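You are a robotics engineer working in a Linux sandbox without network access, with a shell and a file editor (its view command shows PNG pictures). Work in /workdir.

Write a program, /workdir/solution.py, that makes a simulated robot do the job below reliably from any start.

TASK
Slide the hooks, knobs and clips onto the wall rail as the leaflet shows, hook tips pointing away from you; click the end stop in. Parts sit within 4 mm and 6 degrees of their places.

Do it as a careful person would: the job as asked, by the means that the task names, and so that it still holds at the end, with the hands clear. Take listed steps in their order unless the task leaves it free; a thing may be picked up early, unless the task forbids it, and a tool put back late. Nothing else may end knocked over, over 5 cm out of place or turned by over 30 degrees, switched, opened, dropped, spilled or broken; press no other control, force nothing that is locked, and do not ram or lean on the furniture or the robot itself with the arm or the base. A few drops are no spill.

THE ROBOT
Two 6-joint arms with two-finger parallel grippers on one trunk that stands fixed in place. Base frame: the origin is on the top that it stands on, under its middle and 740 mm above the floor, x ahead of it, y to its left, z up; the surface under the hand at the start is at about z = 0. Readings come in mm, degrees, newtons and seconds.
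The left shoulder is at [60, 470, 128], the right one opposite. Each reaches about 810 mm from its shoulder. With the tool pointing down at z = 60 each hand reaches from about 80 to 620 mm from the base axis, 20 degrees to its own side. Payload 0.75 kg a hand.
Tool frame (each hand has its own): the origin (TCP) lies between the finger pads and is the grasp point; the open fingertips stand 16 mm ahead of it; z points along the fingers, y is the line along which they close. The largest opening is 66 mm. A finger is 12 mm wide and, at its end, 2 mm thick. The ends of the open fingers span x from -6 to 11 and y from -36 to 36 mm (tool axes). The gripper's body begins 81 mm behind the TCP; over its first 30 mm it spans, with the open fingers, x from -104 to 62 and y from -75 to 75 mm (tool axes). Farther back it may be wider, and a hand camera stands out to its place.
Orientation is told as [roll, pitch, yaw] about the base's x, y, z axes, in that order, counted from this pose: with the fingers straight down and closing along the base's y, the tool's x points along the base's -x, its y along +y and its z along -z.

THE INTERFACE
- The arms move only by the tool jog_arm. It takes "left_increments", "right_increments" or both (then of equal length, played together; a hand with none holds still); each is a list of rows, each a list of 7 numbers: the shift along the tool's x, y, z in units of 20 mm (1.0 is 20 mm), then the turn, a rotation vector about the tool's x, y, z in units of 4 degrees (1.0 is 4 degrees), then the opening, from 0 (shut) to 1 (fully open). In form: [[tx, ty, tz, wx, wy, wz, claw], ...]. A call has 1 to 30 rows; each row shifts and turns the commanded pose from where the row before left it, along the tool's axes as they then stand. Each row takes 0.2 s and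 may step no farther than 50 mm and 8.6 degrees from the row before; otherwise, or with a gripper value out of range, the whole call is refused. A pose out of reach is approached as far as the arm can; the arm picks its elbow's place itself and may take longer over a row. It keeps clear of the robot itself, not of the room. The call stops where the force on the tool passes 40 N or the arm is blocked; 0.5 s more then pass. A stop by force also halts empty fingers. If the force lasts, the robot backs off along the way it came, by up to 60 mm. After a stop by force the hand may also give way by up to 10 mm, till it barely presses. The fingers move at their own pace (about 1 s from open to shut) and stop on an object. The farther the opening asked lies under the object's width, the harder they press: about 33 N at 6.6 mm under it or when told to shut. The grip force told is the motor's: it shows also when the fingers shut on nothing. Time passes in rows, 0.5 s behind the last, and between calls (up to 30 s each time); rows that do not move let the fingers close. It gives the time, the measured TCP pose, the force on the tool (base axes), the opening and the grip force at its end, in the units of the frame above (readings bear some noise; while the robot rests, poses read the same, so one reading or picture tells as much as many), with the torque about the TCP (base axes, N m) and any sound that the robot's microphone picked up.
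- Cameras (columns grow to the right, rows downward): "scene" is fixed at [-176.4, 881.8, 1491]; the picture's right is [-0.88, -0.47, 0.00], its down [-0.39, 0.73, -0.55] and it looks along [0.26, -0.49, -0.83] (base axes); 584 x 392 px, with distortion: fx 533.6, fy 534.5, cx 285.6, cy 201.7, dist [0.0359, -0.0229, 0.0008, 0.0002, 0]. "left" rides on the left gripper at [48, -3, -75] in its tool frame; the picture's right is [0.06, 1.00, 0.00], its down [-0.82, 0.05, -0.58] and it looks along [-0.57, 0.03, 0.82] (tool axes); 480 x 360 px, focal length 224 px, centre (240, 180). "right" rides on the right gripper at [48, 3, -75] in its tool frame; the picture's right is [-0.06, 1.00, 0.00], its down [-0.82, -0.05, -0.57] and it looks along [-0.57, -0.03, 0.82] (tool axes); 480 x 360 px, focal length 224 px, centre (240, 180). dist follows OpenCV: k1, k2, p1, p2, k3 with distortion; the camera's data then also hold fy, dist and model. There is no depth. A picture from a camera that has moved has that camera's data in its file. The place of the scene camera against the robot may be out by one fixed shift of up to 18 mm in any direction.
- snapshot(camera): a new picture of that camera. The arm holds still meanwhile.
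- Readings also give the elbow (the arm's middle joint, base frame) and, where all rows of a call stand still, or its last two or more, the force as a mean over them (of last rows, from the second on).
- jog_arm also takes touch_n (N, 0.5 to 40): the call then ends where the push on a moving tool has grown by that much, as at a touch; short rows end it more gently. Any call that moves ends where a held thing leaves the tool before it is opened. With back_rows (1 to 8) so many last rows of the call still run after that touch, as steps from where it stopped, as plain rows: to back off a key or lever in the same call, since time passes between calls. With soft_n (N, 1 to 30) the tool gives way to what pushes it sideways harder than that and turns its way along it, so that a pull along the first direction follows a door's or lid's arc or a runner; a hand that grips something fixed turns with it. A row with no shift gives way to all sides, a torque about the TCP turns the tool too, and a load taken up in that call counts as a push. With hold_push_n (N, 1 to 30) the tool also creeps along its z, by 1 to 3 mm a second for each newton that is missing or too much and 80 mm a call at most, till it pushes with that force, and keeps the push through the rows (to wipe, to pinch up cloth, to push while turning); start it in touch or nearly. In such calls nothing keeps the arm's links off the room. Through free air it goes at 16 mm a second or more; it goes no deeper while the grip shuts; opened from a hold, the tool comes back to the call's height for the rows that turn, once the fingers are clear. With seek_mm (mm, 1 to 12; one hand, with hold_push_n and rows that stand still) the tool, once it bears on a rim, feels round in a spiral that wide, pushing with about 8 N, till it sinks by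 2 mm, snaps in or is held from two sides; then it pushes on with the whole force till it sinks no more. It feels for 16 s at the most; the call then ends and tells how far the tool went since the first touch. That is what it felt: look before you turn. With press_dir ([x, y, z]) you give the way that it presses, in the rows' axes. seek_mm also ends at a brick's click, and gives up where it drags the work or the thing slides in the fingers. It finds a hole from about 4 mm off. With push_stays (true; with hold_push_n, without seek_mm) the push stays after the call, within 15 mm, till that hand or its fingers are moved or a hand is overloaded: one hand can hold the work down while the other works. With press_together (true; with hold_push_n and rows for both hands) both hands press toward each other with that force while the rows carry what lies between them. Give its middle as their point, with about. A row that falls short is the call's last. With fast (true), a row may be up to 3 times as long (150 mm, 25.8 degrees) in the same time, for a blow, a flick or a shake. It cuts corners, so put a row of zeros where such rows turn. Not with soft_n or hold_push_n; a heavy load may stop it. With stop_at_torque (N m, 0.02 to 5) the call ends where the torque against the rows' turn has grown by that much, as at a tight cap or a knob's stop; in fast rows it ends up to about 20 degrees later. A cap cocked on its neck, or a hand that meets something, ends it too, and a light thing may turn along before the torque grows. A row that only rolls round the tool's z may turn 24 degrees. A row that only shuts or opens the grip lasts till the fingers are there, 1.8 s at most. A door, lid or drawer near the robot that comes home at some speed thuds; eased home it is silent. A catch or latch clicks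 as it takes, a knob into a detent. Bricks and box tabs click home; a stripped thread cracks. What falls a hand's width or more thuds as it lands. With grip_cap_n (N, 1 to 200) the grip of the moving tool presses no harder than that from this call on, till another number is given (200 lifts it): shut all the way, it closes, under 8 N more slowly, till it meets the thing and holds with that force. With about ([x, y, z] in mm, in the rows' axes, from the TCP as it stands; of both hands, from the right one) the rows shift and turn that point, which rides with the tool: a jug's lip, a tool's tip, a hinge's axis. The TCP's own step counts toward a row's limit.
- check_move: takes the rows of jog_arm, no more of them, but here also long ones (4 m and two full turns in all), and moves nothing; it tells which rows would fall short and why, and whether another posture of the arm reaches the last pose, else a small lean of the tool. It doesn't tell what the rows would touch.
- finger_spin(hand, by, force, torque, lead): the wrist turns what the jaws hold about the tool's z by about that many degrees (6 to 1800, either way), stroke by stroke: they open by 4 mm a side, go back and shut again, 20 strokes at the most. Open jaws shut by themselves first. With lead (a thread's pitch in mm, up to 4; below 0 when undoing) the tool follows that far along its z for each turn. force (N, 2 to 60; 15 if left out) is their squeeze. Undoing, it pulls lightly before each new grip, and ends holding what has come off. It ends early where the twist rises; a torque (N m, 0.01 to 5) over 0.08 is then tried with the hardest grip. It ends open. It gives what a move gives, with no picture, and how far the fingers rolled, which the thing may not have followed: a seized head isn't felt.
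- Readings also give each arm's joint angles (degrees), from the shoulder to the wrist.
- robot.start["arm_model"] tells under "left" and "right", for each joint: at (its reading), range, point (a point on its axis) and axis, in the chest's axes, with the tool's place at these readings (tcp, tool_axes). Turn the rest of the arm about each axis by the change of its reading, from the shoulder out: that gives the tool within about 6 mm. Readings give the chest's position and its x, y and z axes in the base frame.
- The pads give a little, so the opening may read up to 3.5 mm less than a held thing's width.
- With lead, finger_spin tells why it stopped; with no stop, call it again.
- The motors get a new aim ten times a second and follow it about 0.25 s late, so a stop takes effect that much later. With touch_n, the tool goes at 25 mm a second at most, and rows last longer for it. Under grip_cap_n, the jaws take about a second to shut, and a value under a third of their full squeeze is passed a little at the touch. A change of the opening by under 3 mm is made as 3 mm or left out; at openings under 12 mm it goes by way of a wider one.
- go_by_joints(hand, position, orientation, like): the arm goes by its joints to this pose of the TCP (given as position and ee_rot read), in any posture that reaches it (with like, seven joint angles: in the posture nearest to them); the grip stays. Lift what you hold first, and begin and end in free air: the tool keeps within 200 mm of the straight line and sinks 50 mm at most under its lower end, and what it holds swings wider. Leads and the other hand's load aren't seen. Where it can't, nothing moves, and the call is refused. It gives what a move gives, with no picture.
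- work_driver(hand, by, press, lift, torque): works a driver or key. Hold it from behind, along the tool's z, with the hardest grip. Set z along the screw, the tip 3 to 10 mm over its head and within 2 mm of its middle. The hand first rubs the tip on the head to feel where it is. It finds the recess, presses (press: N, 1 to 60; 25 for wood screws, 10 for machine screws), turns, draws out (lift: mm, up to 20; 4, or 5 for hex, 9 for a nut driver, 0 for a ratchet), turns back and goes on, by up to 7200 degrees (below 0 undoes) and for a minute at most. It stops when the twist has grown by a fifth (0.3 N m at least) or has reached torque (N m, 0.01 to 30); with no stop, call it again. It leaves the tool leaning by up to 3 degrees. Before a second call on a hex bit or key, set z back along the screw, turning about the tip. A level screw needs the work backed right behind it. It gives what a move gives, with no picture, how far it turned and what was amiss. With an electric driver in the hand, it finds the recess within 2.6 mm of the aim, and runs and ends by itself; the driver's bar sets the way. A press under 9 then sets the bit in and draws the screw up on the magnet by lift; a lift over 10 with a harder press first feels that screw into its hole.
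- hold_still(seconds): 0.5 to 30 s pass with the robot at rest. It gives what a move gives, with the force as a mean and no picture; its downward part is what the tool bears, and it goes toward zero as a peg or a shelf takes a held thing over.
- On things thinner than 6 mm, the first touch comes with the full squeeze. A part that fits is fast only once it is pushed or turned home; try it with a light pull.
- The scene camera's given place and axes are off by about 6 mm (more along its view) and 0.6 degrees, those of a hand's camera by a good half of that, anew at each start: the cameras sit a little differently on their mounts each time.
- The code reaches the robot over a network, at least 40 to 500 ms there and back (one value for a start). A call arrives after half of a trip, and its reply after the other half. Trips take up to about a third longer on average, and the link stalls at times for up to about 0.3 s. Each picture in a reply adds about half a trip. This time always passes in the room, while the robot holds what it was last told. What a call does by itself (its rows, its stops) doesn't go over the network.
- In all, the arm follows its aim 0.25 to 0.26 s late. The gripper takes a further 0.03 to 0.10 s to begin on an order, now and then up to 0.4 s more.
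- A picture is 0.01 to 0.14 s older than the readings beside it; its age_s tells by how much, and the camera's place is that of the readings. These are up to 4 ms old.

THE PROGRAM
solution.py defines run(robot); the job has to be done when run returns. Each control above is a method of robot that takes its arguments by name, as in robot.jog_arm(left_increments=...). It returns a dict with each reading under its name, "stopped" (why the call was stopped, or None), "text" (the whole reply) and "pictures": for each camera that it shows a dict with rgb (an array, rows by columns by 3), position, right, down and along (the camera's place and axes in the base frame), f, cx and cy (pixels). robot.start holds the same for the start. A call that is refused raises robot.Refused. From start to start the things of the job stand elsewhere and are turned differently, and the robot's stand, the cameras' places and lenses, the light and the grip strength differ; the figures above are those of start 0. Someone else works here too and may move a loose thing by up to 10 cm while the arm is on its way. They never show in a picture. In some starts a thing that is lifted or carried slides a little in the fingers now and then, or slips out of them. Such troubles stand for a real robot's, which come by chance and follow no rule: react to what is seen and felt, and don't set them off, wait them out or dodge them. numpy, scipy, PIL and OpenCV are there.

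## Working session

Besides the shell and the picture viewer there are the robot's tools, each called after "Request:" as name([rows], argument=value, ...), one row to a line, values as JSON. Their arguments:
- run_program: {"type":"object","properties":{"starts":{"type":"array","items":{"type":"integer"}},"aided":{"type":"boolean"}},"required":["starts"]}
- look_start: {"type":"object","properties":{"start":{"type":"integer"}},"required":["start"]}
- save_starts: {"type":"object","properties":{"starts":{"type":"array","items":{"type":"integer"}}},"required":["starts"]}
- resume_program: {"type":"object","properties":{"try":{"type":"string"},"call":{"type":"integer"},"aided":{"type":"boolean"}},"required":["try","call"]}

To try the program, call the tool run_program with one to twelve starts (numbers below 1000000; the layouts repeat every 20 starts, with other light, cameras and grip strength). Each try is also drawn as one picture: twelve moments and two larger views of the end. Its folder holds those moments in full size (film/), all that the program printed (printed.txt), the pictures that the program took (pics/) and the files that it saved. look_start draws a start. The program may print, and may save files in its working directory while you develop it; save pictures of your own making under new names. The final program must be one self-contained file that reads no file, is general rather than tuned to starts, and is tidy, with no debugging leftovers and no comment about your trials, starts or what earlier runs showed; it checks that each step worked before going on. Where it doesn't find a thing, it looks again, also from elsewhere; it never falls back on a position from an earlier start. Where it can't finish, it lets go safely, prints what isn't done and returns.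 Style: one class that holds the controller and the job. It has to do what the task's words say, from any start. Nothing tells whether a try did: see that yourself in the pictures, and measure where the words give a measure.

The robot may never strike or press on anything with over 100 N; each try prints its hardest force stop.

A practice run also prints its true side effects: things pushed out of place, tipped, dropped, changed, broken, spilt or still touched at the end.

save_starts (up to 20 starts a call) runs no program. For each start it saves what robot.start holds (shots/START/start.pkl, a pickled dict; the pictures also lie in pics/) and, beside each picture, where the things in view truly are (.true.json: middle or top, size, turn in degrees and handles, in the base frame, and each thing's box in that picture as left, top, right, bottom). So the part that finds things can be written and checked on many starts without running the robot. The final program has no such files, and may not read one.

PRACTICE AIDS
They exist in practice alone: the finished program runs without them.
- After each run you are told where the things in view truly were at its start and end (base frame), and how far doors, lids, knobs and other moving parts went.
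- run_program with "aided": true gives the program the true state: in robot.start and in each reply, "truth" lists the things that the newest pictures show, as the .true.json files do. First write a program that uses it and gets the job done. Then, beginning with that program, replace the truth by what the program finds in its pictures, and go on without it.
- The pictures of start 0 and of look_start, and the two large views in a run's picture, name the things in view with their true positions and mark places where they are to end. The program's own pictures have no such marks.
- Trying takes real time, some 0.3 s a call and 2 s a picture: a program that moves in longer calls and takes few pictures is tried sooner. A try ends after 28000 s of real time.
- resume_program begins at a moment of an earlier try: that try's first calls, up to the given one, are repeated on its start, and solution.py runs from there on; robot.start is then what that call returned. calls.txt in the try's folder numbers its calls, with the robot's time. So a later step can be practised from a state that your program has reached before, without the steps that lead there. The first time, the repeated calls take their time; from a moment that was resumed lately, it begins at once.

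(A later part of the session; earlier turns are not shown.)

```bash
cd /workdir; sed -n 780,1100p dev/job.py; cat dev/dbg.py dev/mk.sh dev/sum.sh dev/ed.py
```

```text
        """The corners of the shortest way on which a low hand clears everything; None if there is none."""
        hand = np.array([42, LENGTH[part.kind] / 2 + 12])
        middles, halves = [(0, 220)], [(50, 135 + LENGTH[part.kind] / 2)]
        for other in self.parts:
            if other is not part:
                middles.append(other.pose[:2, 3])
                halves.append(hand + abs(other.pose[:2, :2]) @ (WIDTH[other.kind] / 2 + 3, LENGTH[other.kind] / 2))
        middles, halves = np.array(middles), np.array(halves)
        corners = np.vstack([middles + (halves + 2) * (x, y) for x in (-1, 1) for y in (-1, 1)])
        corners = corners[((corners > BOARD_LOW + 20) & (corners < BOARD_HIGH - 20)).all(1)]
        nodes = np.vstack([self.place_of(part)[:2, 3], goal[:2, 3], corners])
        lines = nodes[:, None, None] + np.linspace(0, 1, 60)[:, None] * (nodes[None] - nodes[:, None])[:, :, None]
        blocked = (abs(lines[..., None, :] - middles) < halves).all(-1).any((2, 3))
        _, before = dijkstra(np.where(blocked, 0, norm(nodes[None] - nodes[:, None], axis=2) + 20), indices=1,
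                             return_predecessors=True)
        route, node = [], before[0]
        while node > 1:
            route.append(nodes[node])
            node = before[node]
        return route if node == 1 else None

    def stops_to(self, arm, place):
        """The held part's poses on the way to above this place: low where the way is free, else over the top."""
        start = self.place_of(arm.held)
        route = self.low_route(arm.held, place)
        stops = [start] + [pose((*corner, 0), (0, 0, heading(place))) for corner in route or []]
        stops = [level(stop, CARRY_HEIGHT) for stop in stops]
        if route is None or any(self.posture(arm, self.holding(arm, stop)) is None for stop in stops):
            stops = [level(start, CLEAR_HEIGHT - 8), level(place, CLEAR_HEIGHT - 8)]
        return stops + [level(place, CARRY_HEIGHT)]

    def carry(self, arm, place):
        """Lifts the held part and brings it over this place."""
        self.make_room(arm, place)
        arm.aloft = True
        for stop in self.stops_to(arm, place):
            goal = self.holding(arm, stop)
            self.move(arm, goal, pace=18)
            self.settle(arm, goal, (4, 4, 4))
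            self.check_hold(arm)

    def touch_down(self, arm, place):
        arm.aloft = False
        self.nudge(arm, self.holding(arm, pose((0, 0, -3)) @ place), touching=True)

    def set_down(self, arm, place):
        for height in (9, 3):
            self.settle(arm, self.holding(arm, pose((0, 0, height)) @ place), (4, 4, 2))
        self.touch_down(arm, place)
        self.release(arm)
        self.rise(arm)

    def free_spots(self, part):
        """Places on the board that lie well away from the jig's blocks and the other parts."""
        spots = [pose((x, y, 0)) for x in (-115, -100, -85, 85, 100) for y in range(-150, 500, 15)]
        return [spot for spot in spots if all((abs(other.pose - spot)[:2, 3] > 70).any()
                                              for other in self.parts if other is not part)]

    def free_spot(self, arm):
        """The nearest free place for the held part that the arm reaches well."""
        spots = sorted(self.free_spots(arm.held), key=lambda spot: norm((spot - self.place_of(arm.held))[:2, 3]))
        return next((spot for spot in spots
                     if self.posture(arm, self.holding(arm, level(spot, CLEAR_HEIGHT))) is not None), spots[0])

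    def relay_spot(self, part):
        """A free place that both arms reach well."""
        return min(self.free_spots(part), key=lambda spot: abs(spot[0, 3] + 90) + max(
            norm((self.jig_in_base() @ spot)[:3, 3] - arm.points[1]) - lead
            for arm, lead in ((self.left, 0), (self.right, 30))))

    def rail_place(self, y, height=0):
        return self.rail.pose @ pose((0, y, PLATE_TOP + height))

    def land(self, arm, y, within):
        """Lines the held part up over the rail's landing by sight and sets it down there."""
        arm.aloft = True
        for _ in range(3):
            self.move(arm, self.holding(arm, self.rail_place(y, 12)), pace=6)
            self.check_hold(arm)
            self.settle(arm, self.holding(arm, self.rail_place(y, 12)), (2, 2, 3))
            for _ in range(2):
                self.settle(arm, self.holding(arm, self.rail_place(y, 3)), within)
                self.check_hold(arm)
                if (abs(self.tip_error(arm, self.holding(arm, self.rail_place(y, 3)))) < np.multiply(within, 1.3)).all():
                    self.touch_down(arm, self.rail_place(y))
                    return
        raise RuntimeError(f"the {arm.held.kind} can't be lined up with the rail")

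    def push_along(self, arm, y, pace):
        """Slides the held part along the rail, bearing down a little so that the loose rail stays put."""
        self.move(arm, self.holding(arm, self.rail_place(y, -3)), pace, touching=True)
        self.check_hold(arm)
        return self.on_rail(arm.held)[1]

    def thread(self, arm):
        """Sets the held part on the landing and slides it onto the track."""
        part = arm.held
        touch = TRACK_START - LENGTH[part.kind] / 2
        start = max(touch - 8, TRACK_START / 2 - .5)
        if not self.on_landing(part):
            self.carry(arm, self.rail_place(start))
        for _ in range(4):
            if not arm.aloft:
                self.push_along(arm, start - 2, 4)
            self.land(arm, start, (.8, (touch - start) / 2.2, 1.5))
            if self.push_along(arm, touch + 8, 3) > touch + 2 and self.push_along(arm, touch + 24, 4) > touch + 14:
                part.threaded = True
                return
        raise RuntimeError(f"the {part.kind} doesn't go onto the track")

    def slide(self, arm, home):
        """Slides the held part toward its home, as far as the arm reaches and clears the blocks, and lets go."""
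        y = self.on_rail(arm.held)[1]
        end = home if self.tip_height(arm) > BLOCK_TOP + 1.5 else min(home, BLOCK_START - 14)
        while end > y and self.posture(arm, self.holding(arm, self.rail_place(end + 4, CLEAR_HEIGHT))) is None:
            end -= 5
        aim = y
        while aim - 6 < y < end - 14:
            aim = min(y + 35, end - 8)
            y = self.push_along(arm, aim, 8)
        if end == home and y > home - 17 and self.push_along(arm, home + 1, 3) < home - 3.3:
            self.push_along(arm, home + 3, 3)
        self.release(arm)
        self.rise(arm)
        self.look(arm)

    def seat_stop(self, arm):
        """Sets the held stop down short of its hole and slides it on. Tells whether its peg has dropped in."""
        self.land(arm, HOLE_Y - 4.5, (.8, 1.5, 1.5))
        for beyond in (0, 2.5, 5):
            self.push_along(arm, HOLE_Y + beyond, 2)
            _, y, z = self.on_rail(arm.held)[:3]
            if z < PLATE_TOP - 1.6 and abs(y - HOLE_Y) < 2:
                return True
        return False

    def press_stop(self, arm):
        """Presses the held stop down harder and harder. Tells whether it has clicked."""
        for depth in range(9, 46, 3):
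            self.move(arm, self.holding(arm, self.rail_place(HOLE_Y, -depth)), pace=3, touching=True)
            if self.heard_click or self.push(arm) > PRESS_LIMIT:
                break
        return self.heard_click

    # ---- The job --------------------------------------------------------------------------------

    def find_jig(self):
        """Registers the right arm on the rail's open end, then the left arm on the rest of the rail."""
        self.first_jig, self.state[:6] = self.jig_in_base(), 0
        self.spread[:6], self.spread[:, :6] = 0, 0
        self.spread[:6, :6] = np.diag(JIG_DOUBT ** 2)
        self.rail.pose = np.eye(4)
        for arm in (self.left, self.right):
            self.park(arm)
        for x, y, z in ((370, -90, 160), (370, -190, 190), (340, -30, 190), (290, -140, 230), (440, -140, 190)):
            self.move(self.right, inv(self.jig_in_base()) @ hand_over((x, y, z), 5))
            if self.register(self.right, True):
                break
        else:
            raise RuntimeError("the rail isn't found")
        self.survey(self.right)
        for x, y, z in ((0, 240, 130), (-30, 290, 160), (20, 200, 170), (-60, 200, 120)):
            self.travel(self.left, hand_over((x, y, z)))
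            if self.register(self.left, False):
                break
        else:
            raise RuntimeError("the left hand doesn't see the rail")
        self.survey(self.left)
        self.jig_found = True

    def survey(self, arm, shift=(0, 0), height=115):
        """Looks over the arm's end of the board from a few places."""
        spots = {"right": ((0, 40), (60, -60), (60, -170), (-60, -170), (-60, -60)),
                 "left": ((-60, 220), (60, 220), (60, 380), (-60, 380))}[arm.name]
        for spot in spots:
            self.look_from(arm, (*np.add(spot, shift), height))

    def look_from(self, arm, position):
        for tilt in TILTS[arm.name]:
            if self.posture(arm, hand_over(position, tilt)) is not None:
                arm.opening = FULL_OPENING
                self.travel(arm, hand_over(position, tilt))
                self.look(arm)
                return

    def loose(self, kind):
        return [part for part in self.parts if part.kind == kind and not any(part is done for done in self.mounted)]

    def find_parts(self):
        """Looks over the board, from ever new places, for as long as a part is missing."""
        for shift, height in (((0, 0), 115), ((25, 50), 150), ((-25, -40), 180)):
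            for arm in (self.right, self.left):
                if Counter(ORDER + ("stop",)) - Counter(part.kind for part in self.parts):
                    self.survey(arm, shift, height)

    def fetch(self, kind, landing):
        """Gets a part of this kind into the right hand, or one step nearer to it. Tells whether it holds one."""
        self.find_parts()
        options = []
        for part in self.loose(kind):
            for arm, place in ((self.right, landing), (self.left, self.relay_spot(part))):
                grip = self.choose_grip(arm, part, [place])
                if grip is not None:
                    cost = norm((part.pose - landing)[:2, 3]) + 1000 * (self.low_route(part, place) is None)
                    options.append((cost, arm, part, grip, place))
                    break
        if not options:
            raise RuntimeError(f"no {kind} is found within reach")
        _, arm, part, grip, place = min(options, key=lambda option: option[0])
        self.pick(arm, part, grip)
        if arm is self.left:
            self.carry(arm, place)
            self.set_down(arm, place)
            self.look(arm)
        return arm is self.right

    def home(self, index):
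        """Where along the rail the leaflet's part of this number belongs."""
        return TRACK_END - sum(LENGTH[kind] for kind in ORDER[:index]) - LENGTH[ORDER[index]] / 2

    def advance(self, kind):
        """One step toward having the next part at its place on the rail. Tells whether it is there."""
        home = self.home(len(self.mounted))
        threaded = [part for part in self.loose(kind) if part.threaded]
        if not threaded:
            if self.fetch(kind, self.rail_place(HOLE_Y)):
                self.thread(self.right)
                self.slide(self.right, home)
            return False
        part = threaded[0]
        if abs(self.on_rail(part)[1] - home) < 2.6:
            self.mounted.append(part)
            return True
        for arm, place in ((self.left, self.rail_place(home + 8)), (self.right, part.pose @ pose((0, 20, 0)))):
            grip = self.choose_grip(arm, part, [place])
            if grip is not None:
                self.pick(arm, part, grip)
                self.slide(arm, home)
                return False
        raise RuntimeError(f"the {kind} on the rail is out of reach")

    def click_stop(self):
        """One step toward having the end stop clicked in. Tells whether it is."""
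        arm = self.right
        if not self.heard_click and self.fetch("stop", self.rail_place(HOLE_Y)):
            self.carry(arm, self.rail_place(HOLE_Y - 12))
            if not any(self.seat_stop(arm) and self.press_stop(arm) for _ in range(4)):
                raise RuntimeError("the end stop doesn't click in")
            self.release(arm)
            self.rise(arm)
            self.look(arm)
        return self.heard_click

    def inspect(self):
        """Looks along the finished rail and names what isn't at its place."""
        for arm, y in ((self.left, 190), (self.right, 60), (self.right, 0)):
            self.look_from(arm, (0, y, 100))
        places = [(part, self.home(index)) for index, part in enumerate(self.mounted)]
        places += [(stop, HOLE_Y) for stop in self.loose("stop")[:1]]
        faults = [f"the {part.kind} at {y:.0f} mm" for part, y in places
                  if norm(self.on_rail(part)[:2] - (0, y)) > 4 or abs(self.on_rail(part)[5]) > 6]
        if faults:
            raise RuntimeError("not at its place: " + ", ".join(faults))

    def let_go(self, arm):
        """Puts down what the hand holds, lifts it clear and looks at what lies there."""
        part = arm.held
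        if arm.aloft and self.reading[arm.name + "_opening"] > 5 and self.find_in_hand(arm) \
                and self.place_of(part)[2, 3] > 2:
            place = self.free_spot(arm)
            for stop in self.stops_to(arm, place):
                self.move(arm, self.holding(arm, stop), pace=18)
            self.set_down(arm, place)
        elif part:
            self.release(arm)
        if part or self.tip_height(arm) < CLEAR_HEIGHT - 8:
            self.rise(arm)
            self.look(arm)

    def recover(self):
        for arm in (self.left, self.right):
            for _ in range(3):
                try:
                    self.let_go(arm)
                    break
                except (RuntimeError, self.robot.Refused) as trouble:
                    print("While letting go:", trouble)

    def persist(self, step, *arguments):
        """Repeats a step till it tells that it is done, and clears up after each trouble."""
        for _ in range(14):
            try:
                if not self.jig_found:
                    self.find_jig()
                if step(*arguments):
                    return
            except (RuntimeError, self.robot.Refused) as trouble:
                print("Trying again:", trouble)
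                self.recover()
        raise RuntimeError("it went wrong too often")

    def run(self):
        try:
            for kind in ORDER:
                self.persist(self.advance, kind)
            self.persist(self.click_stop)
            self.inspect()
            print("Done: all parts are on the rail and the end stop has clicked in.")
        except (RuntimeError, self.robot.Refused) as trouble:
            rest = ORDER[len(self.mounted):] + ("end stop",) * (not self.heard_click)
            print(f"Not done, as {trouble}. Still to fit: {', '.join(rest) or 'nothing'}.")
            self.recover()
        for arm in (self.left, self.right):
            try:
                self.park(arm)
            except (RuntimeError, self.robot.Refused) as trouble:
                print("Not parked:", trouble)


def run(robot):
    RailJob(robot).run()

# ---------------- development wrapper ----------------
import os, pickle, time
np.set_printoptions(precision=1, suppress=True, linewidth=220)
import builtins
def _log(*a):
    with open('log.txt', 'a') as f: builtins.print(*a, file=f)
def print(*a):
    _log(*a); builtins.print(*a)
class Dbg(RailJob):
    n = 0; calls = 0; depth = 0; V = True
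    def log(s, *a): _log(f"[{s.calls:4d} {s.reading['clock']:6.1f}]" + '  ' * s.depth, *a)
    def send(s, arm, rows, **k):
        s.calls += (len(rows) + 29) // 30
        try: super().send(arm, rows, **k)
        finally:
            ex = [l for l in s.reading['text'].split('\n') if not l.startswith(('clock', 'left_', 'right_', 'chest')) and 'joints allow' not in l]
            if ex: s.log('TEXT', ex)
            s.note_truth(s.reading)
    last_truth = None
    def note_truth(s, r):
        t = r.get('truth')
        if not t: return
        if isinstance(t, dict): t = t.get('things', [])
        if s.last_truth is None: s.last_truth = []
        for x in t:
            if 'shirt' in x['name']: continue
            key = (x['name'], *[round(c) for c in x.get('centre', x.get('top', []))], round(x.get('yaw', 0)), round(x.get('tilt', 0)))
            if not any(k[0] == key[0] and np.abs(np.subtract(k[1:], key[1:])).max() < 1.5 for k in s.last_truth):
                s.last_truth.append(key); s.log('   TRUE', key)
    def feels_grip(s, arm):
        r = super().feels_grip(arm)
        if not r: s.log('NO GRIP opening', s.reading[arm.name + '_opening'])
        return r
    def follow(s, arm, path, touching=False):
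        j0, w0 = arm.joints, arm.way
        try: super().follow(arm, path, touching)
        finally:
            with open('joints.log', 'a') as f: f.write(repr([arm.name, int(touching), int(bool(arm.held)), len(path)] + [np.round(x, 3).tolist() for x in (j0, path[-1], arm.aim, arm.joints, arm.way, s.reading[arm.name + '_force'], s.reading[arm.name + '_ft_torque'])]) + '\n')
    def take_picture(s, arm):
        s.calls += 1 + (arm.camera is None); s.n += 1
        snap = s.robot.snapshot
        def wrapped(**k):
            r = snap(**k); s.note_truth(r); return r
        real = s.robot
        s.robot = SimpleNamespace(snapshot=wrapped, hold_still=real.hold_still)
        try: return super().take_picture(arm)
        finally: s.robot = real
    def move(s, arm, goal, *a, **k):
        super().move(arm, goal, *a, **k)
        if s.V: s.log('move', arm.name, transform(goal, FINGERTIP), 'err', -s.tip_error(arm, goal), to_step(inv(goal) @ s.hand(arm))[3:], 'F', s.reading[arm.name + '_force'], 'lag', arm.lag)
    def nudge(s, arm, goal, *a, **k):
        super().nudge(arm, goal, *a, **k)
        if s.V: s.log(' nudge', transform(goal, FINGERTIP), 'err', -s.tip_error(arm, goal), to_step(inv(goal) @ s.hand(arm))[3:], 'F', s.reading[arm.name + '_force'])
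    def save(s, view):
        im = cv2.resize(view.rgb[:, :, ::-1].astype(np.uint8), None, fx=2, fy=2, interpolation=cv2.INTER_CUBIC)
        for t in [s.jig, s.rail, view.fingers] + [p for p in s.parts if p.holder in (None, view.arm)]:
            sh = t.shown
            for pts, nn, i, o in s.visible_outline(view, t):
                for p in project(view, pts): cv2.circle(im, tuple(int(v) for v in np.round(p * 2 + .5)), 1, (0, 255, 0) if t.match > .5 else (255, 0, 255), -1)
            t.shown = sh
        cv2.imwrite(f'v{s.n:03d}.jpg', im[::-1, ::-1], [1, 85])
    def look(s, arm):
        before = list(s.parts); h0 = s.hand(arm); t0 = time.process_time()
        try: v = super().look(arm)
        except RuntimeError: s.log('LOOK FAILED', s.n, s.rail.match, s.rail.tried); raise
        dt = time.process_time() - t0; s.save(v)
        s.log(f'LOOK {s.n} {arm.name} {dt:.2f}s shift', to_step(inv(h0) @ s.hand(arm)), f'jig {s.jig.match:.2f} rail {s.rail.match:.2f}/{s.rail.tried}', to_step(s.rail.pose)[[0, 1, 5]], 'J', s.state[[0, 1, 5]], f'fing {v.fingers.match:.2f}',
              *[f'| {p.kind} {p.match:.2f}/{p.shown:.2f} {to_step(s.place_of(p))[[0,1,5]]}' for p in s.parts if p.match and not p.holder and s.V and norm((p.pose - s.hand(arm))[:2, 3]) < 60])
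        if arm.held: s.log(f'     held {arm.held.kind} {arm.held.match:.2f} rail-rel', s.on_rail(arm.held), 'tips in part', transform(inv(arm.held.pose), FINGERTIP), 'op', s.reading[arm.name + '_opening'])
        for p in before:
            if not s.knows(p): s.log('     LOST', p.kind, to_step(p.pose), f'{p.match:.2f}/{p.shown:.2f}')
        for p in s.parts:
            if not any(p is b for b in before): s.log('     NEW', p.kind, to_step(p.pose), f'{p.match:.2f}/{p.shown:.2f}')
        return v
    def find_in_hand(s, arm):
        r = super().find_in_hand(arm); s.log(f'   FIND_IN_HAND {r} {arm.held.match:.2f}', s.on_rail(arm.held), transform(inv(arm.held.pose), FINGERTIP)); return r
    def register(s, arm, f):
        r = super().register(arm, f); s.log('register', arm.name, r, f'jig {s.jig.match:.2f}', to_step(s.jig_in_base()), s.state[arm.offsets], s.state[arm.mount]); return r
def _wrap(name):
    def f(s, *a, **k):
        s.log(name.upper(), *[getattr(x, 'name', getattr(x, 'kind', x if isinstance(x, (str, int, float)) else '')) for x in a]); s.depth += 1
        try: return getattr(super(Dbg, s), name)(*a, **k)
        finally: s.depth -= 1
    setattr(Dbg, name, f)
for _n in 'advance pick carry set_down thread land slide release survey park let_go click_stop seat_stop find_jig press_stop inspect'.split():
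    if hasattr(RailJob, _n): _wrap(_n)
def run(robot):
    Dbg(robot).run()
#!/bin/bash
cd /workdir; cat dev/job.py dev/dbg.py "$@" > solution.py; python -c "import ast;ast.parse(open('solution.py').read())"
#!/bin/bash
# summary of troubles and of the true board / rail motion in a run
for d in "$@"; do echo "=== $d"; grep -n "Trying\|While\|Not done\|Done\|NO GRIP\|LOOK FAILED\|LOST\|TEXT\|TRUE ('hook rail jig\|Traceback\|Error" $( [ -f $d/log.txt ] && echo $d/log.txt || echo $d/printed.txt) | cut -c1-170 | uniq -f3 | head -${N:-40}; done
class Ed:
    def __init__(s,f='/workdir/dev/job.py'): s.f=f; s.s=open(f).read()
    def rep(s,a,b):
        assert s.s.count(a)==1,(s.s.count(a),a)
        s.s=s.s.replace(a,b)
    def cut(s,a,b,new):
        assert s.s.count(a)==1,(s.s.count(a),a)
        i=s.s.index(a); j=s.s.index(b,i+1); s.s=s.s[:i]+new+s.s[j:]
    def save(s): open(s.f,'w').write(s.s)
```

View /workdir/start0/pics/000_scene.png

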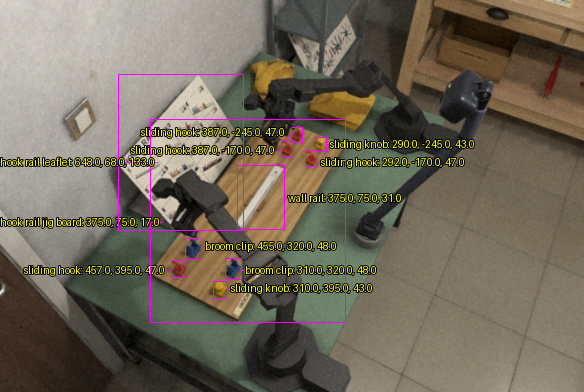

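```bash
cd /workdir; sed -n 360,470p runs/017_start5/printed.txt | cut -c1-230
```

```text
[ 209  281.4]   PICK right knob 
[ 209  281.4]     PARK left
[ 210  285.2]       move left [-32.5 416.1 199.8] err [-4.  -0.9 -0.3] [0.4 0.3 0.3] F [0.2, 0.0, -2.4] lag [-0.2 -0.  -1.   0.   0.6 -0.2]
[ 211  289.0]     move right [-100.9   63.2   81. ] err [-3.2 -0.1  0.7] [ 0.4  0.2 -0.1] F [-1.9, -3.0, -0.3] lag [-0.3  0.2 -0.6  0.2  0.1 -0.2]
[ 212  289.0]     LOOK 83 right 0.12s shift [-1.1 -0.9  1.2 -0.7 -0.3  0.2] jig 0.90 rail 0.47/139 [3.1 0.3 0.2] J [ 1.7 -8.9 -0.1] fing 0.99 | knob 0.94/1.00 [-101.    60.4    0.1]
[ 213  291.0]     move right [-101.    62.9   60. ] err [ 0.9  0.3 -0.1] [ 0.  -0.   0.2] F [-0.2, 1.4, 1.6] lag [-0.2  0.1 -0.5  0.2  0.1 -0.3]
[ 214  291.0]     LOOK 84 right 0.12s shift [-0.2  0.6 -0.3  0.   0.   0. ] jig 0.90 rail 0.57/115 [3.4 0.3 0.2] J [ 1.8 -8.9 -0.1] fing 0.98 | knob 0.95/1.00 [-101.    60.5   -0. ]
[ 215  293.1]     move right [-101.    63.    24.9] err [-0.4  0.2 -1.2] [-0.3  0.1 -0.2] F [0.5, 2.2, 1.6] lag [-0.2 -0.1 -0.2 -0.  -0.1  0. ]
[ 216  293.1]     LOOK 85 right 0.12s shift [-0.2  0.3 -1.1  0.2  0.1 -0.1] jig 0.89 rail 0.60/70 [3.3 0.3 0.2] J [ 1.8 -8.9 -0.1] fing 0.98 | knob 0.86/1.00 [-100.8   60.5    0. ]
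[ 217  295.1]     move right [-100.8   63.     9.9] err [ 1.1 -0.2  0.6] [ 0.2 -0.1 -0.1] F [0.3, 1.1, 0.6] lag [-0.1 -0.1 -0.3  0.2  0.   0. ]
[ 218  295.1]     LOOK 86 right 0.12s shift [-0.2  0.  -0.1 -0.   0.  -0. ] jig 0.90 rail 0.67/48 [3.4 0.3 0.2] J [ 1.9 -8.9 -0.1] fing 0.99 | knob 0.94/1.00 [-100.9   60.4    0.2]
[ 219  296.9]      nudge [-100.9   62.9    4.8] err [0.9 0.  0.4] [ 0.4 -0.1  0.2] F [0.6, 1.6, 1.7]
[ 221  298.1]     LOOK 87 right 0.08s shift [-0.1 -0.1 -0.1 -0.  -0.  -0. ] jig 0.86 rail 0.97/29 [3.4 0.3 0.2] J [ 1.9 -8.9 -0.1] fing 0.00
[ 221  298.1]          held knob 0.80 rail-rel [-104.1   60.9   -0.5    0.8    0.5    0.2] tips in part [0.3 2.6 4.9] op 29.2
[ 221  298.1]   THREAD right
[ 221  298.1]     CARRY right 
[ 222  300.0]       move right [-100.6   63.5   24.9] err [-0.8 -0.7 -3.4] [-0.2  0.5  0.2] F [-0.1, -1.0, -2.1] lag [-0.1 -0.3 -0.4  0.2  0.1 -0.3]
[ 223  300.0]       LOOK 88 right 0.07s shift [-0.2 -0.6  0.4  0.  -0.  -0. ] jig 0.86 rail 0.78/58 [3.4 0.3 0.2] J [ 1.9 -9.  -0.1] fing 0.00
[ 223  300.0]            held knob 0.83 rail-rel [-104.2   60.5   16.5   -0.2    0.1    0.1] tips in part [0.2 2.7 4.7] op 29.2
[ 224  302.9]          TRUE ('sliding knob', 379, -17, 63, -90, 1)
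[ 224  302.9]       move right [ 3.5 29.9 24.7] err [ 0.3  0.8 -0.1] [-0.4 -0.2 -0.1] F [-4.2, -4.4, -0.9] lag [ 0.1 -0.5  0.1 -0.4 -0.3  0.2]
[ 225  302.9]       LOOK 89 right 0.11s shift [ 0.2 -1.   1.2  0.1  0.   0. ] jig 0.43 rail 0.65/80 [3.1 1.1 0.3] J [ 1.8 -8.9 -0.1] fing 0.00
[ 225  302.9]            held knob 0.82 rail-rel [ 1.8 27.  18.8  0.2  0.1  0. ] tips in part [0.1 2.7 4.7] op 29.2
[ 225  302.9]     LAND right 27.0 
[ 226  304.7]          TRUE ('sliding knob', 378, -17, 58, -90, 1)
[ 226  304.7]       move right [ 3.1 30.8 20.7] err [ 0.4 -0.7 -1.8] [ 0.2  0.1 -0.2] F [3.1, 4.3, 0.1] lag [ 0.1 -0.5 -0.2 -0.1  0.1  0.4]
[ 227  304.7]       LOOK 90 right 0.10s shift [-0.1  0.2  0.2  0.1 -0.1  0.1] jig 0.44 rail 0.80/80 [2.8 1.4 0.3] J [ 1.9 -8.9 -0.1] fing 0.00
[ 227  304.7]            held knob 0.80 rail-rel [ 0.6 26.2 13.9  0.1 -0.4  0.1] tips in part [0.1 2.6 4.7] op 29.2
[ 228  306.5]          TRUE ('sliding knob', 379, -15, 56, -90, 1)
[ 228  306.5]        nudge [ 2.8 31.  11.7] err [1.2 1.2 4.1] [ 0.3 -0.2 -0.1] F [-2.3, -4.5, 0.6]
[ 229  307.9]          TRUE ('sliding knob', 377, -17, 51, -90, 1)
[ 229  307.9]          TRUE ('broom clip', 375, 263, 68, -90, 3)
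[ 229  307.9]          TRUE ('sliding hook', 378, 222, 66, -90, 3)
[ 229  307.9]          TRUE ('wall rail', 376, 125, 39, -90, 3)
[ 229  307.9]        nudge [ 2.8 31.  11.7] err [-0.4 -1.1 -1. ] [-0.   0.2 -0.1] F [0.1, -0.9, 1.5]
[ 230  307.9]       LOOK 91 right 0.09s shift [-0.4  0.   0.1  0.  -0.  -0. ] jig 0.51 rail 0.38/84 [2.8 1.6 0.3] J [ 1.9 -9.  -0.1] fing 0.00
[ 230  307.9]            held knob 0.71 rail-rel [-0.4 26.3  6.  -0.  -0.1  0.1] tips in part [0.1 2.5 4.7] op 29.2
[ 231  309.7]          TRUE ('sliding knob', 379, -15, 51, -90, 1)
[ 231  309.7]        nudge [ 2.7 31.1  5.7] err [0.8 1.8 5.1] [ 0.  -0.1 -0.1] F [-3.5, -5.2, 3.1]
[ 232  312.1]        TRUE ('sliding knob', 379, -1, 51, -90, 1)
[ 232  312.1]        TRUE ('broom clip', 375, 266, 69, -90, 3)
[ 232  312.1]        TRUE ('sliding hook', 378, 224, 66, -90, 3)
[ 232  312.1]        TRUE ('wall rail', 377, 127, 39, -90, 3)
[ 232  312.1]     move right [ 2.7 47.1  5.7] err [0.9 0.  5.6] [ 0.1 -0.2 -0.1] F [-4.7, -6.1, 3.5] lag [ 0.2  0.  -0.6 -0.2  0.6  0.4]
[ 233  312.1]     LOOK 92 right 0.10s shift [ 0.8  0.2 -0.6 -0.   0.   0.2] jig 0.46 rail 0.52/128 [2.8 2.  0.4] J [ 2.  -8.8 -0.1] fing 0.00
[ 233  312.1]          held knob 0.74 rail-rel [ 0.7 41.7  7.  -0.1 -0.1 -0.3] tips in part [0.1 2.6 4.8] op 29.2
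[ 234  314.7]        TRUE ('sliding knob', 380, 17, 52, -90, 1)
[ 234  314.7]        TRUE ('broom clip', 375, 269, 69, -89, 3)
[ 234  314.7]        TRUE ('sliding hook', 378, 228, 66, -89, 3)
[ 234  314.7]        TRUE ('wall rail', 378, 131, 39, -89, 3)
[ 234  314.7]     move right [ 2.5 63.6  5.8] err [ 1.7 -0.6  7. ] [ 0.3 -0.   0.3] F [-3.1, -5.9, 5.0] lag [ 0.2  0.  -0.6 -0.2  0.6  0.4]
[ 235  314.7]     LOOK 93 right 0.09s shift [-1.4  1.4  1.1  0.1 -0.1  0.4] jig 0.57 rail 0.49/109 [3.1 2.1 0.6] J [ 2.2 -8.9 -0.1] fing 0.00
[ 235  314.7]          held knob 0.74 rail-rel [ 0.4 60.   7.3  0.5 -0.3 -1. ] tips in part [0.  2.6 4.6] op 29.2
[ 235  314.7]   SLIDE right 241.0
[ 235  314.7]     RELEASE right
[ 236  317.1]          TRUE ('sliding knob', 379, 16, 54, -90, 1)
[ 236  317.1]          TRUE ('broom clip', 375, 269, 65, -89, 2)
[ 236  317.1]          TRUE ('sliding hook', 378, 228, 63, -89, 2)
[ 237  318.1]          TRUE ('sliding knob', 378, 15, 51, -89, 5)
[ 237  318.1]          TRUE ('broom clip', 372, 269, 65, -89, 5)
[ 237  318.1]          TRUE ('sliding hook', 375, 228, 63, -89, 5)
[ 237  318.1]          TRUE ('wall rail', 377, 130, 38, -89, 5)
[ 238  320.4]     move right [ 2.5 64.  76. ] err [-1.9 -1.1 -7.2] [-0.6  0.6 -0. ] F [-2.8, -3.1, -1.5] lag [ 0.1 -0.4 -1.2 -0.3  0.6  0.4]
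[ 239  320.4]     LOOK 94 right 0.12s shift [ 1.5 -1.3 -1.9  0.2  0.2 -0.3] jig 0.63 rail 0.55/108 [3.8 2.2 0.7] J [ 2.3 -8.5 -0.1] fing 1.00 | knob 0.48/1.00 [ 3.  61.4  0.7]
[ 239  320.4] ADVANCE knob
[ 239  320.4]   PICK left knob 
[ 239  320.4]     PARK right
[ 240  324.3]       move right [ -31.7 -324.2  199. ] err [-0.3 -0.6  1.7] [ 0.1 -0.8  0.2] F [1.8, 0.7, 0.7] lag [ 0.7  0.2 -0.4 -0.9  0.2  0.6]
[ 241  327.8]     move left [ 3.  61.4 87. ] err [ 1.1  0.6 -1.1] [-0.2 -0.4  0.2] F [-3.1, 6.9, -1.2] lag [ 0.1 -1.5  0.8  0.3 -0.6 -0. ]
[ 242  327.8]     LOOK 95 left 0.15s shift [ 1.1  0.4 -1.5  0.4  0.1  0.1] jig 0.54 rail 0.77/120 [4.1 2.2 0.8] J [ 2.3 -8.2 -0.1] fing 0.99 | knob 0.71/1.00 [ 3.2 60.9  0.8]
[ 243  329.8]     move left [ 3.2 60.9 66. ] err [ 0.2  0.4 -5.2] [ 0.1 -0.2 -0.1] F [4.4, -6.7, 1.1] lag [ 0.1 -1.5 -0.   0.5  0.3 -0.2]
[ 244  329.8]     LOOK 96 left 0.13s shift [-0.1 -0.3  0.5 -0.2 -0.1  0. ] jig 0.56 rail 0.66/128 [4.1 2.2 0.9] J [ 2.3 -8.3 -0.1] fing 0.99 | knob 0.66/1.00 [ 3.3 60.7  0.9]
[ 245  332.0]     move left [ 3.3 60.7 31. ] err [ 1.2 -1.3  6. ] [ 0.3  0.5 -0.2] F [1.2, -1.2, 1.2] lag [ 0.1 -1.2  0.5  0.4 -0.  -0.4]
[ 246  333.4]      nudge [ 3.3 60.7 31. ] err [-0.4  0.6 -0.7] [-0.   0.  -0.2] F [0.4, -0.3, 1.0]
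[ 247  333.4]     LOOK 97 left 0.11s shift [-0.5 -0.2  0.7 -0.2 -0.2  0.1] jig 0.55 rail 0.54/136 [4.2 2.3 0.9] J [ 2.3 -8.5 -0. ] fing 0.97 | knob 0.50/1.00 [ 3.3 60.6  0.9]
[ 248  335.4]     move left [ 3.3 60.6 16. ] err [ 0.1 -0.9  0.2] [-0.2 -0.1 -0.1] F [1.8, -0.9, 1.3] lag [ 0.1 -1.3  0.5  0.3 -0.  -0.6]
[ 249  335.4]     LOOK 98 left 0.10s shift [-0.6  0.1  0.2 -0.  -0.   0. ] jig 0.52 rail 0.57/137 [4.2 2.2 1. ] J [ 2.3 -8.8 -0. ] fing 0.86 | knob 0.50/1.00 [ 3.2 61.2  1. ]
[ 250  337.1]      nudge [ 3.2 61.2 11. ] err [ 0.1 -0.2 -1.3] [-0.1 -0.1 -0.1] F [3.9, -4.0, -0.2]
[ 252  338.4]     LOOK 99 left 0.09s shift [-0.1  0.2 -0.3  0.1 -0.   0.1] jig 0.60 rail 0.56/139 [4.4 2.3 1.1] J [ 2.4 -8.8 -0. ] fing 0.00
[ 252  338.4]          held knob 0.20 rail-rel [ 0.  60.3  4.   0.   0.  -0. ] tips in part [-0.5 -0.9  4.6] op 29.7
[ 252  338.4]   SLIDE left 241.0
[ 253  340.9]        TRUE ('sliding knob', 376, 49, 52, -89, 5)
[ 253  340.9]        TRUE ('broom clip', 365, 301, 67, -88, 6)
[ 253  340.9]        TRUE ('sliding hook', 369, 260, 65, -88, 6)
[ 253  340.9]        TRUE ('wall rail', 373, 162, 39, -88, 6)
[ 253  340.9]     move left [ 2.1 96.6  5.6] err [-0.6 -1.7  3.6] [0.3 0.4 0.6] F [1.7, -6.2, 3.1] lag [ 0.1 -1.4  0.6  0.4 -0.1 -0.5]
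[ 254  340.9]     LOOK 100 left 0.10s shift [-0.2  0.8 -0.3  0.1  0.   0.2] jig 0.49 rail 0.48/111 [4.3 2.3 1.2] J [ 2.5 -8.9 -0. ] fing 0.00
[ 254  340.9]          held knob 0.33 rail-rel [ 0.  93.9  4.  -0.  -0.   0. ] tips in part [-1.6 -1.   5.5] op 29.7
[ 255  343.5]        TRUE ('sliding knob', 374, 83, 53, -89, 5)
[ 255  343.5]        TRUE ('broom clip', 365, 334, 68, -88, 6)
[ 255  343.5]        TRUE ('sliding hook', 368, 293, 66, -88, 6)
[ 255  343.5]        TRUE ('wall rail', 372, 196, 40, -88, 6)
[ 255  343.5]     move left [ -0.  130.    6.5] err [-1.2 -0.4  4.3] [0.3 0.5 0.3] F [1.8, -4.0, 2.9] lag [ 0.1 -1.4  0.5  0.4 -0.1 -0.5]
[ 256  343.5]     LOOK 101 left 0.10s shift [ 0.7 -1.5 -0.2 -0.1 -0.2 -0.4] jig 0.65 rail 0.49/97 [4.3 2.3 1.1] J [ 2.5 -8.7 -0. ] fing 0.00
[ 256  343.5]          held knob 0.07 rail-rel [ -0.  128.1   4.    0.    0.   -0. ] tips in part [-1.6 -1.4  7.1] op 29.7
[ 257  346.1]        TRUE ('sliding knob', 373, 118, 53, -89, 5)
[ 257  346.1]        TRUE ('broom clip', 370, 367, 70, -89, 5)
[ 257  346.1]        TRUE ('sliding hook', 372, 326, 67, -89, 5)
[ 257  346.1]        TRUE ('wall rail', 373, 230, 40, -89, 5)
[ 257  346.1]     move left [ -0.4 163.9   8.1] err [-0.6  0.   2.3] [0.4 0.1 0. ] F [2.9, -3.7, 2.3] lag [ 0.1 -1.3  0.5  0.3 -0.  -0.5]
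[ 258  346.1]     LOOK 102 left 0.11s shift [ 0.1 -0.2 -0.1 -0.  -0.  -0.1] jig 0.66 rail 0.57/89 [3.4 2.3 1.3] J [ 2.4 -8.6 -0. ] fing 0.00
[ 258  346.1]          held knob 0.25 rail-rel [ -0.  164.5   4.   -0.    0.   -0. ] tips in part [-0.5 -2.9  6.5] op 29.7
[ 259  348.6]        TRUE ('sliding knob', 372, 153, 54, -90, 6)
[ 259  348.6]        TRUE ('broom clip', 368, 401, 73, -89, 6)
[ 259  348.6]        TRUE ('sliding hook', 371, 360, 70, -89, 6)
[ 259  348.6]        TRUE ('wall rail', 373, 264, 42, -89, 6)
[ 259  348.6]     move left [ -1.6 198.9   7.5] err [-0.1 -0.5  4.1] [0.5 0.3 0.4] F [3.0, -3.7, 0.9] lag [ 0.1 -1.3  0.5  0.3 -0.  -0.4]
[ 260  348.6]     LOOK 103 left 0.12s shift [-0.2  0.4  0.2  0.1 -0.1  0.2] jig 0.52 rail 0.83/64 [3.2 2.3 1.3] J [ 2.4 -8.5 -0. ] fing 0.00
[ 260  348.6]          held knob 0.29 rail-rel [  0.  198.9   4.    0.    0.   -0. ] tips in part [-0.9 -2.6  7.3] op 29.7
[ 261  351.2]        TRUE ('sliding knob', 371, 187, 55, -90, 6)
[ 261  351.2]        TRUE ('broom clip', 365, 431, 76, -89, 7)
```

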